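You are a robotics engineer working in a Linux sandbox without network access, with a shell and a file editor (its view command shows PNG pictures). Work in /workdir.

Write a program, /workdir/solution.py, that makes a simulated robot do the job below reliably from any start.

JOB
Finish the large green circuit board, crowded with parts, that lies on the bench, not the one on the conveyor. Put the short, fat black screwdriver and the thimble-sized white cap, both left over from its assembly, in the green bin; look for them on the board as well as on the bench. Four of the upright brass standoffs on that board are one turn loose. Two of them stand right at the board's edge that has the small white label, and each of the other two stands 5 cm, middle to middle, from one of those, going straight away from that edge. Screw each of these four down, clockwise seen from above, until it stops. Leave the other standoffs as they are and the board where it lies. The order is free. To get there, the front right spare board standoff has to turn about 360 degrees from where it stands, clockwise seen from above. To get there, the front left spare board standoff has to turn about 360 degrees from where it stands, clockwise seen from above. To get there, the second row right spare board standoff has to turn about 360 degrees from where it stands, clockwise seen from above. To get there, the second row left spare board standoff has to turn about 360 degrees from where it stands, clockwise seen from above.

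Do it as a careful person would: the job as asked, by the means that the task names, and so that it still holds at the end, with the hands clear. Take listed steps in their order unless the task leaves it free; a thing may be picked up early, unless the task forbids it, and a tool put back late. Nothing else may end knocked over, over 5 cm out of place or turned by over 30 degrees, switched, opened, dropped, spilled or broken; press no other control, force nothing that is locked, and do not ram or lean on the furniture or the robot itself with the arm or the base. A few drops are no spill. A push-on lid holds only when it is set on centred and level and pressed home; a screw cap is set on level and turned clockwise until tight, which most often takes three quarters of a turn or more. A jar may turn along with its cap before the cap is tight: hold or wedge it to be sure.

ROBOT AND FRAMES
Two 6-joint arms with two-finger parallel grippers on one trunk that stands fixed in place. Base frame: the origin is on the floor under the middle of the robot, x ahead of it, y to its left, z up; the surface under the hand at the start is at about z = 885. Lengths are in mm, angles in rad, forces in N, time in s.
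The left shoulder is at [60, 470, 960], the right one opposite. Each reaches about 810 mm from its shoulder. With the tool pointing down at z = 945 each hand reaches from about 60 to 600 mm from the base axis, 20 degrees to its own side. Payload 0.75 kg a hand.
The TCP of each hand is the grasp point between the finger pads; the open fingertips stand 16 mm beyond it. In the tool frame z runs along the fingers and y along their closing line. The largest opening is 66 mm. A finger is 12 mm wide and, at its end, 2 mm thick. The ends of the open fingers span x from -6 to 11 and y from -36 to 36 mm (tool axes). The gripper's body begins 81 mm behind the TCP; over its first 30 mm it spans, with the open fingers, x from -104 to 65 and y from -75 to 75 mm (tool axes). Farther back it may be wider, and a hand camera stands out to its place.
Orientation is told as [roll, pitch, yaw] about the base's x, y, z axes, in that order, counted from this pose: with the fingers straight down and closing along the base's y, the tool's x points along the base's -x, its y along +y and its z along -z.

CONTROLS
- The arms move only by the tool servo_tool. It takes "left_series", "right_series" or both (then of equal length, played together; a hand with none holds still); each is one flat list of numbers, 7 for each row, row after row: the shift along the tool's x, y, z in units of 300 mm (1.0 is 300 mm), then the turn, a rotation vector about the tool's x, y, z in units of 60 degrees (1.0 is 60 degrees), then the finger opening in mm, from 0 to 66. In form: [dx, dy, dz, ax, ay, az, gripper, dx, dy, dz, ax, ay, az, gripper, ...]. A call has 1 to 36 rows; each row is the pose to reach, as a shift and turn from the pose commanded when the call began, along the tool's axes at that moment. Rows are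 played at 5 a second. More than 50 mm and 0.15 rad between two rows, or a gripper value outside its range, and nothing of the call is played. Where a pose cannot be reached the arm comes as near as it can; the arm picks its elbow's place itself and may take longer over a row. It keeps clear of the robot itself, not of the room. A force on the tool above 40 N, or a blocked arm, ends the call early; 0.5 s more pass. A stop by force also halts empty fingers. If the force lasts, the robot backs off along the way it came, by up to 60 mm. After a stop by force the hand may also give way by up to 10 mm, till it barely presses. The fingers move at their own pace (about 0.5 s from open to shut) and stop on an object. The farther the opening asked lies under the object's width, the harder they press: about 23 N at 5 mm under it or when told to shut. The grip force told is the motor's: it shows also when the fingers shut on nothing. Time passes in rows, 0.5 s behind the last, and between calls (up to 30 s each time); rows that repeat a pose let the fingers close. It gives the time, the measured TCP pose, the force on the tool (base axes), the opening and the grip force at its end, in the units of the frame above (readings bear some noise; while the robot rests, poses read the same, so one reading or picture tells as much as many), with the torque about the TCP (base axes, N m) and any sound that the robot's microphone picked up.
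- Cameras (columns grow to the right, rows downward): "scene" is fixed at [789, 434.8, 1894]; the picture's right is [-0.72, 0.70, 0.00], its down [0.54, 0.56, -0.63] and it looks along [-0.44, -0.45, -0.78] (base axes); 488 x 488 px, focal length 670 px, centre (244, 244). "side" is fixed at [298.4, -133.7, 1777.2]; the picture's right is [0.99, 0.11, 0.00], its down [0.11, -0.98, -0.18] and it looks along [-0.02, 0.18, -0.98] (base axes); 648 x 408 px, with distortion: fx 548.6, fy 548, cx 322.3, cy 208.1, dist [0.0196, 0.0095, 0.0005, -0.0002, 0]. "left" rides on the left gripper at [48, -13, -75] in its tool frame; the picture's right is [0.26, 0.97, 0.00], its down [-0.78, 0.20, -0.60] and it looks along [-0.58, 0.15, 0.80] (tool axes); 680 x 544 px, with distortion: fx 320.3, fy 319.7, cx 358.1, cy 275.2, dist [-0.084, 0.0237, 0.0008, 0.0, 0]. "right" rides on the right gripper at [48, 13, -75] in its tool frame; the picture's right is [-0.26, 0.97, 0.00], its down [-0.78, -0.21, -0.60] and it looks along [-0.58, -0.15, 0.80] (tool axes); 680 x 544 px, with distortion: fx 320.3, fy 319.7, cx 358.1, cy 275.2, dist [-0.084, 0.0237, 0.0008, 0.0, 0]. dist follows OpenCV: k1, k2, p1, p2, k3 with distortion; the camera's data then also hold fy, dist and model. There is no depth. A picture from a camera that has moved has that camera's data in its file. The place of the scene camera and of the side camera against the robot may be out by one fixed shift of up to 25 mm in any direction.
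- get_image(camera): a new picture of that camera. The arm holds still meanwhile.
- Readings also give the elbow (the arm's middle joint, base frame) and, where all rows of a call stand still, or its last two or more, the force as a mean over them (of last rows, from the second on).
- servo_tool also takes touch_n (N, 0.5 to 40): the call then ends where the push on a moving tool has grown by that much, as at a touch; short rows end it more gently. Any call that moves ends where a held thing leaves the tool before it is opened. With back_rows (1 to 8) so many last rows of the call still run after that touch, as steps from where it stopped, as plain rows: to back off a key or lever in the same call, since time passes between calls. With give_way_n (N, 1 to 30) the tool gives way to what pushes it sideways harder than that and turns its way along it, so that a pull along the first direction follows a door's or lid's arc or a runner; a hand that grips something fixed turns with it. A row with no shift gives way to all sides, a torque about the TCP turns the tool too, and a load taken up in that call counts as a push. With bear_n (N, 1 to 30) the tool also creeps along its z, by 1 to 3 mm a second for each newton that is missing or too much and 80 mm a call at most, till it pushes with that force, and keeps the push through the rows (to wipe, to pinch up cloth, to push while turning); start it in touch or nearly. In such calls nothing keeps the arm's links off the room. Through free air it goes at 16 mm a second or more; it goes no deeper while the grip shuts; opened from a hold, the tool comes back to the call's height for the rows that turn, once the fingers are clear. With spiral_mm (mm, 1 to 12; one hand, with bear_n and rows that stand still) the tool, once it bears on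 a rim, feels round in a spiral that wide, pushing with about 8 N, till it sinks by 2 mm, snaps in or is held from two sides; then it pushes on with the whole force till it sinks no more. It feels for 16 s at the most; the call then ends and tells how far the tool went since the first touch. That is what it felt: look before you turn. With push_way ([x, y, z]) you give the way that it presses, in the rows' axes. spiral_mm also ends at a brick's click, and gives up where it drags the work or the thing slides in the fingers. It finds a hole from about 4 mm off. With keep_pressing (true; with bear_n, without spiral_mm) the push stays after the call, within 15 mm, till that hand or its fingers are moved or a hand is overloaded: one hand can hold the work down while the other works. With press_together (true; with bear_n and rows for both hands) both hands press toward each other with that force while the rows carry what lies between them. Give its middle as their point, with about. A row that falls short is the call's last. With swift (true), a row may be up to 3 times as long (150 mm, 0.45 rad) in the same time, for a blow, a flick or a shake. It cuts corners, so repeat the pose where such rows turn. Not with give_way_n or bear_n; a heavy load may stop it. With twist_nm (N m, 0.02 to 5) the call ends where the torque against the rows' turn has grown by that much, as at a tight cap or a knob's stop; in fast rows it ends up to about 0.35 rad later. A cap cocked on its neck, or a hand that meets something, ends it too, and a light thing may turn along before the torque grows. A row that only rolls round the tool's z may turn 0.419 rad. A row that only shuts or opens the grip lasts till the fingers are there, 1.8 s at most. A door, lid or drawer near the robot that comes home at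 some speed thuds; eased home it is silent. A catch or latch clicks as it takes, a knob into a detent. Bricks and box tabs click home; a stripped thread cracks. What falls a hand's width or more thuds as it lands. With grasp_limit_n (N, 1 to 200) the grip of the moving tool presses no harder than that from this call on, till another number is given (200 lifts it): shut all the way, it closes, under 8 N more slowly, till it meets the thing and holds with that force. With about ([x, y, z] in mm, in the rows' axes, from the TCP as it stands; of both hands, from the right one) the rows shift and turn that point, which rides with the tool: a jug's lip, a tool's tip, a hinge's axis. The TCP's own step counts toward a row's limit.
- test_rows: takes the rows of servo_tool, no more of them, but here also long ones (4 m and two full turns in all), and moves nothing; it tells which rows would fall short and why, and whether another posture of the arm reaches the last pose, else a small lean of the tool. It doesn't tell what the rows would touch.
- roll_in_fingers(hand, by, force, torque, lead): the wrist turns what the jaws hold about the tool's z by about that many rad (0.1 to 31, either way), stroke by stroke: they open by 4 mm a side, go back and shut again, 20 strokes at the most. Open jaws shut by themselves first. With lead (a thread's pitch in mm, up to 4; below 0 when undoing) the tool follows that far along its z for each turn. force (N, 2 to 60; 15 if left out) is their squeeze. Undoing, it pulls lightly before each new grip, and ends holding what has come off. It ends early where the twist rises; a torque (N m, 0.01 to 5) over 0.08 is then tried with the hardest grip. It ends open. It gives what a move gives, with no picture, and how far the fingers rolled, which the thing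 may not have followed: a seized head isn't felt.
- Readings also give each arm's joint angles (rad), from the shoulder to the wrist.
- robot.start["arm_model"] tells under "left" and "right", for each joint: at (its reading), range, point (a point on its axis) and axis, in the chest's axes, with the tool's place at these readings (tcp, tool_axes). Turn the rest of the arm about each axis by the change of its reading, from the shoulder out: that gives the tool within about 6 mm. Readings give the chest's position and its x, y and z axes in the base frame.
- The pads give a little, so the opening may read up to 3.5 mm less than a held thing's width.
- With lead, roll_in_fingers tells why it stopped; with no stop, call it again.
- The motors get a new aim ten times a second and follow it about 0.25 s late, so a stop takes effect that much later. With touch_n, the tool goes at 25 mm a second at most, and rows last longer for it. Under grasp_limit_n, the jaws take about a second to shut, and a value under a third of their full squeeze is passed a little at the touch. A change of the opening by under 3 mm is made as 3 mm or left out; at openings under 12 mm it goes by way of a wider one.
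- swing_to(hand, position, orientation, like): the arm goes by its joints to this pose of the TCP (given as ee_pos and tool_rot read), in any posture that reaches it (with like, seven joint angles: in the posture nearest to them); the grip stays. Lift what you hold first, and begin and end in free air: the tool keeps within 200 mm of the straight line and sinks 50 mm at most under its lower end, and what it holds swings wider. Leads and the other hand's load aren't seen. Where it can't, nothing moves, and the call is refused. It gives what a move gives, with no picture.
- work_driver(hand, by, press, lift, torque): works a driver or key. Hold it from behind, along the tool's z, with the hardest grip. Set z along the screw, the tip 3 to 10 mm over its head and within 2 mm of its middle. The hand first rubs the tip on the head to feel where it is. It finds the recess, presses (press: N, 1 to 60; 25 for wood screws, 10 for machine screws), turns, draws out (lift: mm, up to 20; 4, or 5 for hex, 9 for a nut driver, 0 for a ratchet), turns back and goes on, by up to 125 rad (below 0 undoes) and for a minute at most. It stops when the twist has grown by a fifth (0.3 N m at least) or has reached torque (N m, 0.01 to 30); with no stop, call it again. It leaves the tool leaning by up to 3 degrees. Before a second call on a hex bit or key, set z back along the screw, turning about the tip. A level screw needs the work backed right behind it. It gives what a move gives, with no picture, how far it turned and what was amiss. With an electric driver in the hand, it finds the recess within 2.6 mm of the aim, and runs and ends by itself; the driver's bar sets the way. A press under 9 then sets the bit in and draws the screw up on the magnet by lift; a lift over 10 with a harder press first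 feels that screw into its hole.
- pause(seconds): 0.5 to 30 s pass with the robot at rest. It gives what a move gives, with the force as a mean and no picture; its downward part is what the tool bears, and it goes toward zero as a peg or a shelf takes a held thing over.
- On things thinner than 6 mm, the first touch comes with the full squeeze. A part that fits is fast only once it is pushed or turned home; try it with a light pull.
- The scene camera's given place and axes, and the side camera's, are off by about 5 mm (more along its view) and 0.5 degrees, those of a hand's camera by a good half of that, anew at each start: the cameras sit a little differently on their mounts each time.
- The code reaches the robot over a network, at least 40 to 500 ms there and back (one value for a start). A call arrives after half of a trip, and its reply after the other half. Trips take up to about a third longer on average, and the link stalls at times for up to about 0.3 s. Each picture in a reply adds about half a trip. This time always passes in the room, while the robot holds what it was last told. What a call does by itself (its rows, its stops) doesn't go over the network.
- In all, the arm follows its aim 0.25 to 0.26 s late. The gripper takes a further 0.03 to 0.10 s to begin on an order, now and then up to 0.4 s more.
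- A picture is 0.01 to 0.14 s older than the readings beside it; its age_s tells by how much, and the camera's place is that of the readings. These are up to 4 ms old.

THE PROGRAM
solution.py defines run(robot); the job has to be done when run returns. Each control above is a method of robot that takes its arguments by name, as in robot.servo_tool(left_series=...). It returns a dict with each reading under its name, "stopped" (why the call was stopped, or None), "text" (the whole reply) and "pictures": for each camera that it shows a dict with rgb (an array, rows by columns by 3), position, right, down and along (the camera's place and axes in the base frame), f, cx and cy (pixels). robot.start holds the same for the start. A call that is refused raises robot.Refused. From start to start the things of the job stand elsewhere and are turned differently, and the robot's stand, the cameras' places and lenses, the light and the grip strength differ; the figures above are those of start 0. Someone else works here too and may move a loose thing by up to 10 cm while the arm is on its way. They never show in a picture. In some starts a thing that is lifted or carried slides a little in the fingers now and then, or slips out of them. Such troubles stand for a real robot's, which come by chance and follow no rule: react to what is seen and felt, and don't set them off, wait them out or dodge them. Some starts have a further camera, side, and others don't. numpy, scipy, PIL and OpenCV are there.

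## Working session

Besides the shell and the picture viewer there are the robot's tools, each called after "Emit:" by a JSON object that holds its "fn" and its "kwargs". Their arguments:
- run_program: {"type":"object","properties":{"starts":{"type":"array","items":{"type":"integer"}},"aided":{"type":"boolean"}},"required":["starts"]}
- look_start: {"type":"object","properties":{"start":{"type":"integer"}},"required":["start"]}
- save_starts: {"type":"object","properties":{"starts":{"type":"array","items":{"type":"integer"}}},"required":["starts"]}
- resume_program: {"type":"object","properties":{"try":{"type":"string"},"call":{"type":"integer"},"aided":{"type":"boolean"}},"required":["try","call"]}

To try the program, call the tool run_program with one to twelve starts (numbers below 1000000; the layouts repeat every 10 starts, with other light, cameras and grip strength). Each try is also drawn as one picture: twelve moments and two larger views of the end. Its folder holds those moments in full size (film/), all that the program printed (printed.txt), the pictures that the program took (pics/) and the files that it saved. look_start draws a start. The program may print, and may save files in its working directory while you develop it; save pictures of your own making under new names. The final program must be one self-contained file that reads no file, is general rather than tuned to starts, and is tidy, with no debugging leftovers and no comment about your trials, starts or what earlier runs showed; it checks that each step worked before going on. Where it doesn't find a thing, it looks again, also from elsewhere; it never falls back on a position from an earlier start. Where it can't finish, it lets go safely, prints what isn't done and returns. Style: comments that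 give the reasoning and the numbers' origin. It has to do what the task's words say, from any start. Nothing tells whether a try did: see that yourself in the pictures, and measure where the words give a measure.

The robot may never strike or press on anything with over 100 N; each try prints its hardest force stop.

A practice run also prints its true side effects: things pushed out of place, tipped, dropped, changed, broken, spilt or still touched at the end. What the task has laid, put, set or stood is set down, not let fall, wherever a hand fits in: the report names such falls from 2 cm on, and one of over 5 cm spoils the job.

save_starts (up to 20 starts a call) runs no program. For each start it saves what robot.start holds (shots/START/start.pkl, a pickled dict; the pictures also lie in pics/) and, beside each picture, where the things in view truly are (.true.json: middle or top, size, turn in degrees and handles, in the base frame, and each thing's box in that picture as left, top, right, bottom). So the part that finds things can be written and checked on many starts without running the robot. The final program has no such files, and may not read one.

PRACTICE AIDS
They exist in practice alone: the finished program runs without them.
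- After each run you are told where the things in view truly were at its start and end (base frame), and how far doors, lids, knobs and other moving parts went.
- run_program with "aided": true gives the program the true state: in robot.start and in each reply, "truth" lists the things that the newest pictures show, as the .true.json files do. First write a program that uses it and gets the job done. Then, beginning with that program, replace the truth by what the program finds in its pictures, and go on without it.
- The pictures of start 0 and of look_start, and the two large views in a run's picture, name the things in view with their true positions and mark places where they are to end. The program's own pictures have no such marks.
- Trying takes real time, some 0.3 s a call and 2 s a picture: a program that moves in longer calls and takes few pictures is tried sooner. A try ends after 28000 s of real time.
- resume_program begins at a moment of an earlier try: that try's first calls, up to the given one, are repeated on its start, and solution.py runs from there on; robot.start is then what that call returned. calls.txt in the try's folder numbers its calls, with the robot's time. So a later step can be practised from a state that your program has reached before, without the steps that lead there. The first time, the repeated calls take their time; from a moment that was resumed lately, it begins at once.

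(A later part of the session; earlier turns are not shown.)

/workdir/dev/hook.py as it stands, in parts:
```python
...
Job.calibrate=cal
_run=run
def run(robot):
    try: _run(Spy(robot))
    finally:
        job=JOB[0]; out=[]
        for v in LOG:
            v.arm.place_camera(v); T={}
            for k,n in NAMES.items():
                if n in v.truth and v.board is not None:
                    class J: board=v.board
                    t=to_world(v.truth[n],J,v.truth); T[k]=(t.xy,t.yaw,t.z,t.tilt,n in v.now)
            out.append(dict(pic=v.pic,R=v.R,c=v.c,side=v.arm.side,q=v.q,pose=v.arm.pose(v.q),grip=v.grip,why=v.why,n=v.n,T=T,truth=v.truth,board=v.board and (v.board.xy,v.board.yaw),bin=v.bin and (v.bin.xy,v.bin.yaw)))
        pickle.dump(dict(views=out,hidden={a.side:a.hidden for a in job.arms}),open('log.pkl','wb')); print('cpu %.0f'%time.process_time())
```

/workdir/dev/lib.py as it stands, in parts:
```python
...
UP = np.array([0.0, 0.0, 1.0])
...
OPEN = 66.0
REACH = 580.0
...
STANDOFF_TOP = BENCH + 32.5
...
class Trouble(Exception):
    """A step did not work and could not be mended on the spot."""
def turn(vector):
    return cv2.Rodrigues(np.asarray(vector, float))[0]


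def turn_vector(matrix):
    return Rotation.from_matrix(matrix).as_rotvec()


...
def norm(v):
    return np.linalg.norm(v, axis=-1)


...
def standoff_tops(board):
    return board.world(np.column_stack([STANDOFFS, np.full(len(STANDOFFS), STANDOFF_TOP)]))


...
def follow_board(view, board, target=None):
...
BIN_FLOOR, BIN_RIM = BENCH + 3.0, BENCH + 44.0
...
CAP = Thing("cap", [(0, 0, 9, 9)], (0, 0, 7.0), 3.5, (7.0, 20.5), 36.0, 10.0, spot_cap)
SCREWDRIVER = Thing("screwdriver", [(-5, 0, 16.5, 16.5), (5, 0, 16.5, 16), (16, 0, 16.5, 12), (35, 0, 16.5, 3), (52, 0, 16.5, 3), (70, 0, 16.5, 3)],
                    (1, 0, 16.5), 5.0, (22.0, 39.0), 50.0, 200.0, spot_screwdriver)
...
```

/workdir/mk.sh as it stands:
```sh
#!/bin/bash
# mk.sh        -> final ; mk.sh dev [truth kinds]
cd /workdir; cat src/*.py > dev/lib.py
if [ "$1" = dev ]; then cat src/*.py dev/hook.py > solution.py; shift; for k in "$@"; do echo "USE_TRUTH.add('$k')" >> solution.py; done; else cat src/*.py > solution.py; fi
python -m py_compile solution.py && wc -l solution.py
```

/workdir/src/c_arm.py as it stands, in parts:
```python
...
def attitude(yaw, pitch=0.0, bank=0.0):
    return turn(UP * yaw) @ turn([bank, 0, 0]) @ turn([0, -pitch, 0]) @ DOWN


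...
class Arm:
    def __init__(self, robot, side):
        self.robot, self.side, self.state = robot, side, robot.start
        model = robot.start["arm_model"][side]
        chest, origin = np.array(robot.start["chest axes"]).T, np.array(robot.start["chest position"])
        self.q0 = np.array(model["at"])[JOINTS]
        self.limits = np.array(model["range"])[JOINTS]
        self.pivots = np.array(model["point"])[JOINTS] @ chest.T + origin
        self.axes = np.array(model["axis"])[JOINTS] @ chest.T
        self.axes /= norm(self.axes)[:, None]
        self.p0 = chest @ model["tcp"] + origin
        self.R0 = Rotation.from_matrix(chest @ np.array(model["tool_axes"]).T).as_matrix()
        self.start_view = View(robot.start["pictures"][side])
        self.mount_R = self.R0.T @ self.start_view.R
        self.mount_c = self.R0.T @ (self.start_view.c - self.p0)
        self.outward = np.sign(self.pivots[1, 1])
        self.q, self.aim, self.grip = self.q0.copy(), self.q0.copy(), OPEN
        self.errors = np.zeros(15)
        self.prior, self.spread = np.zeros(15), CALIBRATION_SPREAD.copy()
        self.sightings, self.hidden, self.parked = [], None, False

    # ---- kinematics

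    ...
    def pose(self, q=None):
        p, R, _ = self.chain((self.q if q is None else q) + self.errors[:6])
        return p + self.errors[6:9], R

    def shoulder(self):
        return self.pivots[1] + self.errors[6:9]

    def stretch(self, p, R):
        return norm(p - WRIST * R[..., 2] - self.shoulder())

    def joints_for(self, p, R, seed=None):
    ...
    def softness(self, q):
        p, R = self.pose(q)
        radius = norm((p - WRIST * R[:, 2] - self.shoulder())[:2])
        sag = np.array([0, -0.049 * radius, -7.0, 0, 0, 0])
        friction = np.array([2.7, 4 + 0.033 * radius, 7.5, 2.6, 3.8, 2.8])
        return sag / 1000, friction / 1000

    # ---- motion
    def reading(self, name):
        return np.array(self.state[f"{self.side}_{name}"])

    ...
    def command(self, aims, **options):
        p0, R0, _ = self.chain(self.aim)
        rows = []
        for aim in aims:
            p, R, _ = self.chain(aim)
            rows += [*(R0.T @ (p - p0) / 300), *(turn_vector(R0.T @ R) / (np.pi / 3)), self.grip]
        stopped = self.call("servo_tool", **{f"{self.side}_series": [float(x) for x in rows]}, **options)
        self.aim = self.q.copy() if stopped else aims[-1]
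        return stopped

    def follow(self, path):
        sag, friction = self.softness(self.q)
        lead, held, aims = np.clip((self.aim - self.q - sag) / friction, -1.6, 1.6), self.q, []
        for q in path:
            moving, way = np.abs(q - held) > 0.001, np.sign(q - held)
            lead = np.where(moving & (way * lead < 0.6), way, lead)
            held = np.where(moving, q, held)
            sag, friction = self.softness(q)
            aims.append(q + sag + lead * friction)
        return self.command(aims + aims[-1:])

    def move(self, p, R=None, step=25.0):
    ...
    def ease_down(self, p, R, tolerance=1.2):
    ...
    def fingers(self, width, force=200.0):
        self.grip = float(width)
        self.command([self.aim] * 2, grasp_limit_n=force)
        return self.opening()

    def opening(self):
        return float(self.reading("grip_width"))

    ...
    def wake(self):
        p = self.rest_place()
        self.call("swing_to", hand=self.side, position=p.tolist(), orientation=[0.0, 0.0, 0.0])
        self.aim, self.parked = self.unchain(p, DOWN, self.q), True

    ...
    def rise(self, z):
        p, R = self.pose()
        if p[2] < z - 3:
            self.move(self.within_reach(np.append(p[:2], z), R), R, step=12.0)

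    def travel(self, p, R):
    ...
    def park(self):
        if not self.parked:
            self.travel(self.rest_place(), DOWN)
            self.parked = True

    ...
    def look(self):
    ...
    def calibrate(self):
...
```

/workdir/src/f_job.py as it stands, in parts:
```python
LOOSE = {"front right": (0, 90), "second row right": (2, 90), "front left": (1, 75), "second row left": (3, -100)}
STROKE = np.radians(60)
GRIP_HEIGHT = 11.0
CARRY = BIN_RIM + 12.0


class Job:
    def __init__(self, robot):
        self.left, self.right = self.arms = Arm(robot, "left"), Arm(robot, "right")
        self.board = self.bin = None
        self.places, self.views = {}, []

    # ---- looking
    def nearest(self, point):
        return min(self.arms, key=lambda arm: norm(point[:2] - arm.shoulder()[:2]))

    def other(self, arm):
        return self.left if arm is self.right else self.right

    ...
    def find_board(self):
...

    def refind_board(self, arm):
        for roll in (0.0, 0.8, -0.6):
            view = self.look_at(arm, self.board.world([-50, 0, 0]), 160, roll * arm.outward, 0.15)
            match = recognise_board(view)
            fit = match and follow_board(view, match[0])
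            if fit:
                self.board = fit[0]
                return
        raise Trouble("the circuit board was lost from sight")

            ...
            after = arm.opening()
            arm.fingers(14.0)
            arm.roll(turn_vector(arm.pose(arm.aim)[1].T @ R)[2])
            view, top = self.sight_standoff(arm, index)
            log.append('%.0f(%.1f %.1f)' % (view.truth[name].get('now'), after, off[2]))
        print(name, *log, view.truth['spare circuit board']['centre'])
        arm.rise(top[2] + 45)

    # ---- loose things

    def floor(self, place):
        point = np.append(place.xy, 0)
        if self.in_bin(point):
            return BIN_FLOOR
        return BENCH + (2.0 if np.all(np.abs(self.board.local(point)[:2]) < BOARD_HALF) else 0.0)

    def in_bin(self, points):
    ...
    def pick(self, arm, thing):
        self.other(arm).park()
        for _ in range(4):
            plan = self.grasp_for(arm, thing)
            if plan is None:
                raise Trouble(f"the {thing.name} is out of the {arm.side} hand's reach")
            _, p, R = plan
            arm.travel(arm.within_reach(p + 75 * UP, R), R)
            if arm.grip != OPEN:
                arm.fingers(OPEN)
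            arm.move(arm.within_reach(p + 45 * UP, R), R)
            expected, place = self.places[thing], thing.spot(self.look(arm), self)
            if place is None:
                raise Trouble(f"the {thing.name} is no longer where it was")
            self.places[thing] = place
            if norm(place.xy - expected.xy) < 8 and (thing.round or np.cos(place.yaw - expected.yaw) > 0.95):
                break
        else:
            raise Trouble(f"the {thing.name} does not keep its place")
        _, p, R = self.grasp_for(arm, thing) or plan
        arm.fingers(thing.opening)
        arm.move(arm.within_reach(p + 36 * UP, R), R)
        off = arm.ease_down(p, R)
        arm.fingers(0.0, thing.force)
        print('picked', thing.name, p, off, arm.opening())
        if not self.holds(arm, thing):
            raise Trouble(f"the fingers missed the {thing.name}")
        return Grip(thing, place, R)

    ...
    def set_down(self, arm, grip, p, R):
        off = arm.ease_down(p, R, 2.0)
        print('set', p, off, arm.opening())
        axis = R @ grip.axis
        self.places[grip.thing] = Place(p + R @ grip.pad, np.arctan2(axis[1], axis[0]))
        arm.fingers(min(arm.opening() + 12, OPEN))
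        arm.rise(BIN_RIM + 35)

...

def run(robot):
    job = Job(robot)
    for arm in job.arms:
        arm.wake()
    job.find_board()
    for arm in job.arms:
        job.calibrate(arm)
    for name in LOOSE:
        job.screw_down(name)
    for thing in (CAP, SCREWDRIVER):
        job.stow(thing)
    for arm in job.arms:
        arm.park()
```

```bash
cd /workdir; python - <<'E'
import re
s=open('src/c_arm.py').read()
s=s.replace("""        self.sightings, self.hidden, self.parked = [], None, False
""","""        self.sightings, self.hidden, self.parked = [], None, False
        self.extra_lag = np.zeros((2, 6))
""")
s=s.replace("""        return sag / 1000, friction / 1000
""","""        backward, forward = self.extra_lag
        return sag / 1000 + (forward + backward) / 2, np.maximum(friction / 1000 + (forward - backward) / 2, 0.001)
""")
s=s.replace("""        self.aim = self.q.copy() if stopped else aims[-1]
        return stopped
""","""        sag, friction = self.softness(self.q)
        self.aim = self.q + np.clip(0, sag - friction, sag + friction) if stopped else aims[-1]
        return stopped
""")
s=s.replace("""        lead, held, aims = np.clip((self.aim - self.q - sag) / friction, -1.6, 1.6), self.q, []
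""","""        lead, start, aims = np.clip((self.aim - self.q - sag) / friction, -1.6, 1.6), self.q, []
        held = start
""")
s=s.replace("""        return self.command(aims + aims[-1:])
""","""        stopped = self.command(aims + aims[-1:])
        if not stopped:
            way = np.sign(lead) * (held != start)
            surplus = self.aim - self.q - sag - way * friction
            self.extra_lag = np.clip(self.extra_lag + 0.5 * surplus * [way < 0, way > 0], -0.015, 0.015)
        return stopped
""")
open('src/c_arm.py','w').write(s)

s=open('src/f_job.py').read()
a=s.index("    def refind_board"); b=s.index("    # ---- loose things")
s=s[:a]+'''    def survey(self):
        self.find_board()
        for arm in self.arms:
            self.calibrate(arm)

    # ---- standoffs

    def sight_standoff(self, arm, index):
        fit = follow_board(self.look(arm), self.board, index)
        if fit:
            self.board = fit[0]
        return fit and fit[1]

    def straddle(self, arm, index, yaw):
        top = standoff_tops(self.board)[index]
        out = top - arm.shoulder()
        R = attitude(self.board.yaw + yaw)
        while arm.stretch(top + GRIP_HEIGHT * UP, R) > REACH - 12:
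            R = turn(0.01 * np.cross(out, UP) / norm(out[:2])) @ R
        while arm.joints_for(top, R) is None and R[2, 2] < -0.99:
            R = R @ turn([0, 0, 0.05])
        arm.travel(top - 45 * R[:, 2], R)
        arm.fingers(14.0)
        arm.ease_down(top - 27 * R[:, 2], R)
        top = self.sight_standoff(arm, index)
        if top is None:
            raise Trouble("the standoff is not where it should be")
        arm.ease_down(top - R @ HOLD, R)
        closer = self.sight_standoff(arm, index)
        return (top if closer is None else closer) - R @ HOLD, R

    def stroke(self, arm, goal, R, angle):
        off = arm.pose()[0] - goal
        if norm(off[:2]) > 1.3 or not -1.5 < off[2] < 2.0:
            arm.ease_down(goal, R, 1.0)
        held = 5.0 < arm.fingers(0.0, 15.0) < 9.0 and not arm.roll(angle) and 5.0 < arm.opening() < 9.0
        arm.fingers(14.0)
        if not held:
            raise Trouble("the standoff was not held through the stroke")
        arm.roll(turn_vector(arm.pose(arm.aim)[1].T @ R)[2])

    def screw_down(self, name):
        index, yaw = LOOSE[name]
        arm = self.nearest(standoff_tops(self.board)[index])
        self.other(arm).park()
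        goal, R = self.straddle(arm, index, np.radians(yaw) + STROKE / 2)
        while self.strokes[name] < 8:
            self.stroke(arm, goal, R, STROKE)
            self.strokes[name] += 1
        self.sight_standoff(arm, index)
        arm.rise(STANDOFF_TOP + 45)

'''+s[b:]
s=s.replace("GRIP_HEIGHT = 11.0\n","GRIP_HEIGHT = 11.0\nHOLD = np.array([1.2, 0.0, GRIP_HEIGHT])\n")
s=s.replace("self.places, self.views = {}, []\n","self.places, self.views, self.strokes = {}, [], dict.fromkeys(LOOSE, 0)\n")
a=s.index("def run(robot)")
s=s[:a].rstrip()+'''

    def let_go(self):
        for arm in self.arms:
            if arm.grip == 0:
                arm.fingers(min(arm.opening() + 10, OPEN))
            arm.rise(BIN_RIM + 35)

    def attempt(self, step, *arguments):
        for _ in range(5):
            try:
                step(*arguments)
                return True
            except Trouble as trouble:
                print('trouble', trouble)
                self.let_go()
        return False


def run(robot):
    job = Job(robot)
    for arm in job.arms:
        arm.wake()
    job.survey()
    for name in LOOSE:
        job.attempt(job.screw_down, name)
    for thing in (CAP, SCREWDRIVER):
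        job.attempt(job.stow, thing)
    for arm in job.arms:
        arm.park()
'''
s=s.replace("        print('picked', thing.name, p, off, arm.opening())\n","").replace("        print('set', p, off, arm.opening())\n","").replace("off = arm.ease_down(p, R","arm.ease_down(p, R")
open('src/f_job.py','w').write(s)

s=open('dev/hook.py').read()
s=s.replace("_run=run\n","""ED=[]; ST=[]; CM=[]
_ed=Arm.ease_down
def ed(self,p,R,*a):
    n=self.robot.n; off=_ed(self,p,R,*a); who=traceback.extract_stack()[-2].name; ED.append((who,self.robot.n-n,off))
    if who in('pick','set_down') or norm(off)>2.0: print('   ease',who,self.side,self.robot.n,p,off,'calls',self.robot.n-n)
    return off
Arm.ease_down=ed
_roll=Arm.roll
def roll(self,angle):
    r=_roll(self,angle)
    if self.grip==0:
        tq=self.reading('torque')@self.pose()[1][:,2]; ST.append('%.0f/%.0f/%.1f'%(1000*(self.aim-self.q)[5],100*tq,self.opening()))
    return r
Arm.roll=roll
_cmd=Arm.command
def cmd(self,aims,**k):
    q=self.q; r=_cmd(self,aims,**k); CM.append((self.robot.n,self.side,traceback.extract_stack()[-2].name,q,aims,self.q,self.extra_lag.copy(),self.reading('wrist_force'),r)); return r
Arm.command=cmd
_sd=Job.screw_down
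def sd(self,name):
    ST.clear()
    try: _sd(self,name)
    finally: print(name,TRUE[name].get('now'),TRUE['spare circuit board']['centre'][:2],TRUE['spare circuit board']['yaw'],*ST)
Job.screw_down=sd
_run=run
""")
s=s.replace("pickle.dump(dict(views=out,","pickle.dump(dict(cm=CM,ed=ED,views=out,")
open('dev/hook.py','w').write(s)
E
./mk.sh dev cap screwdriver bin
```

```text
1031 solution.py
```

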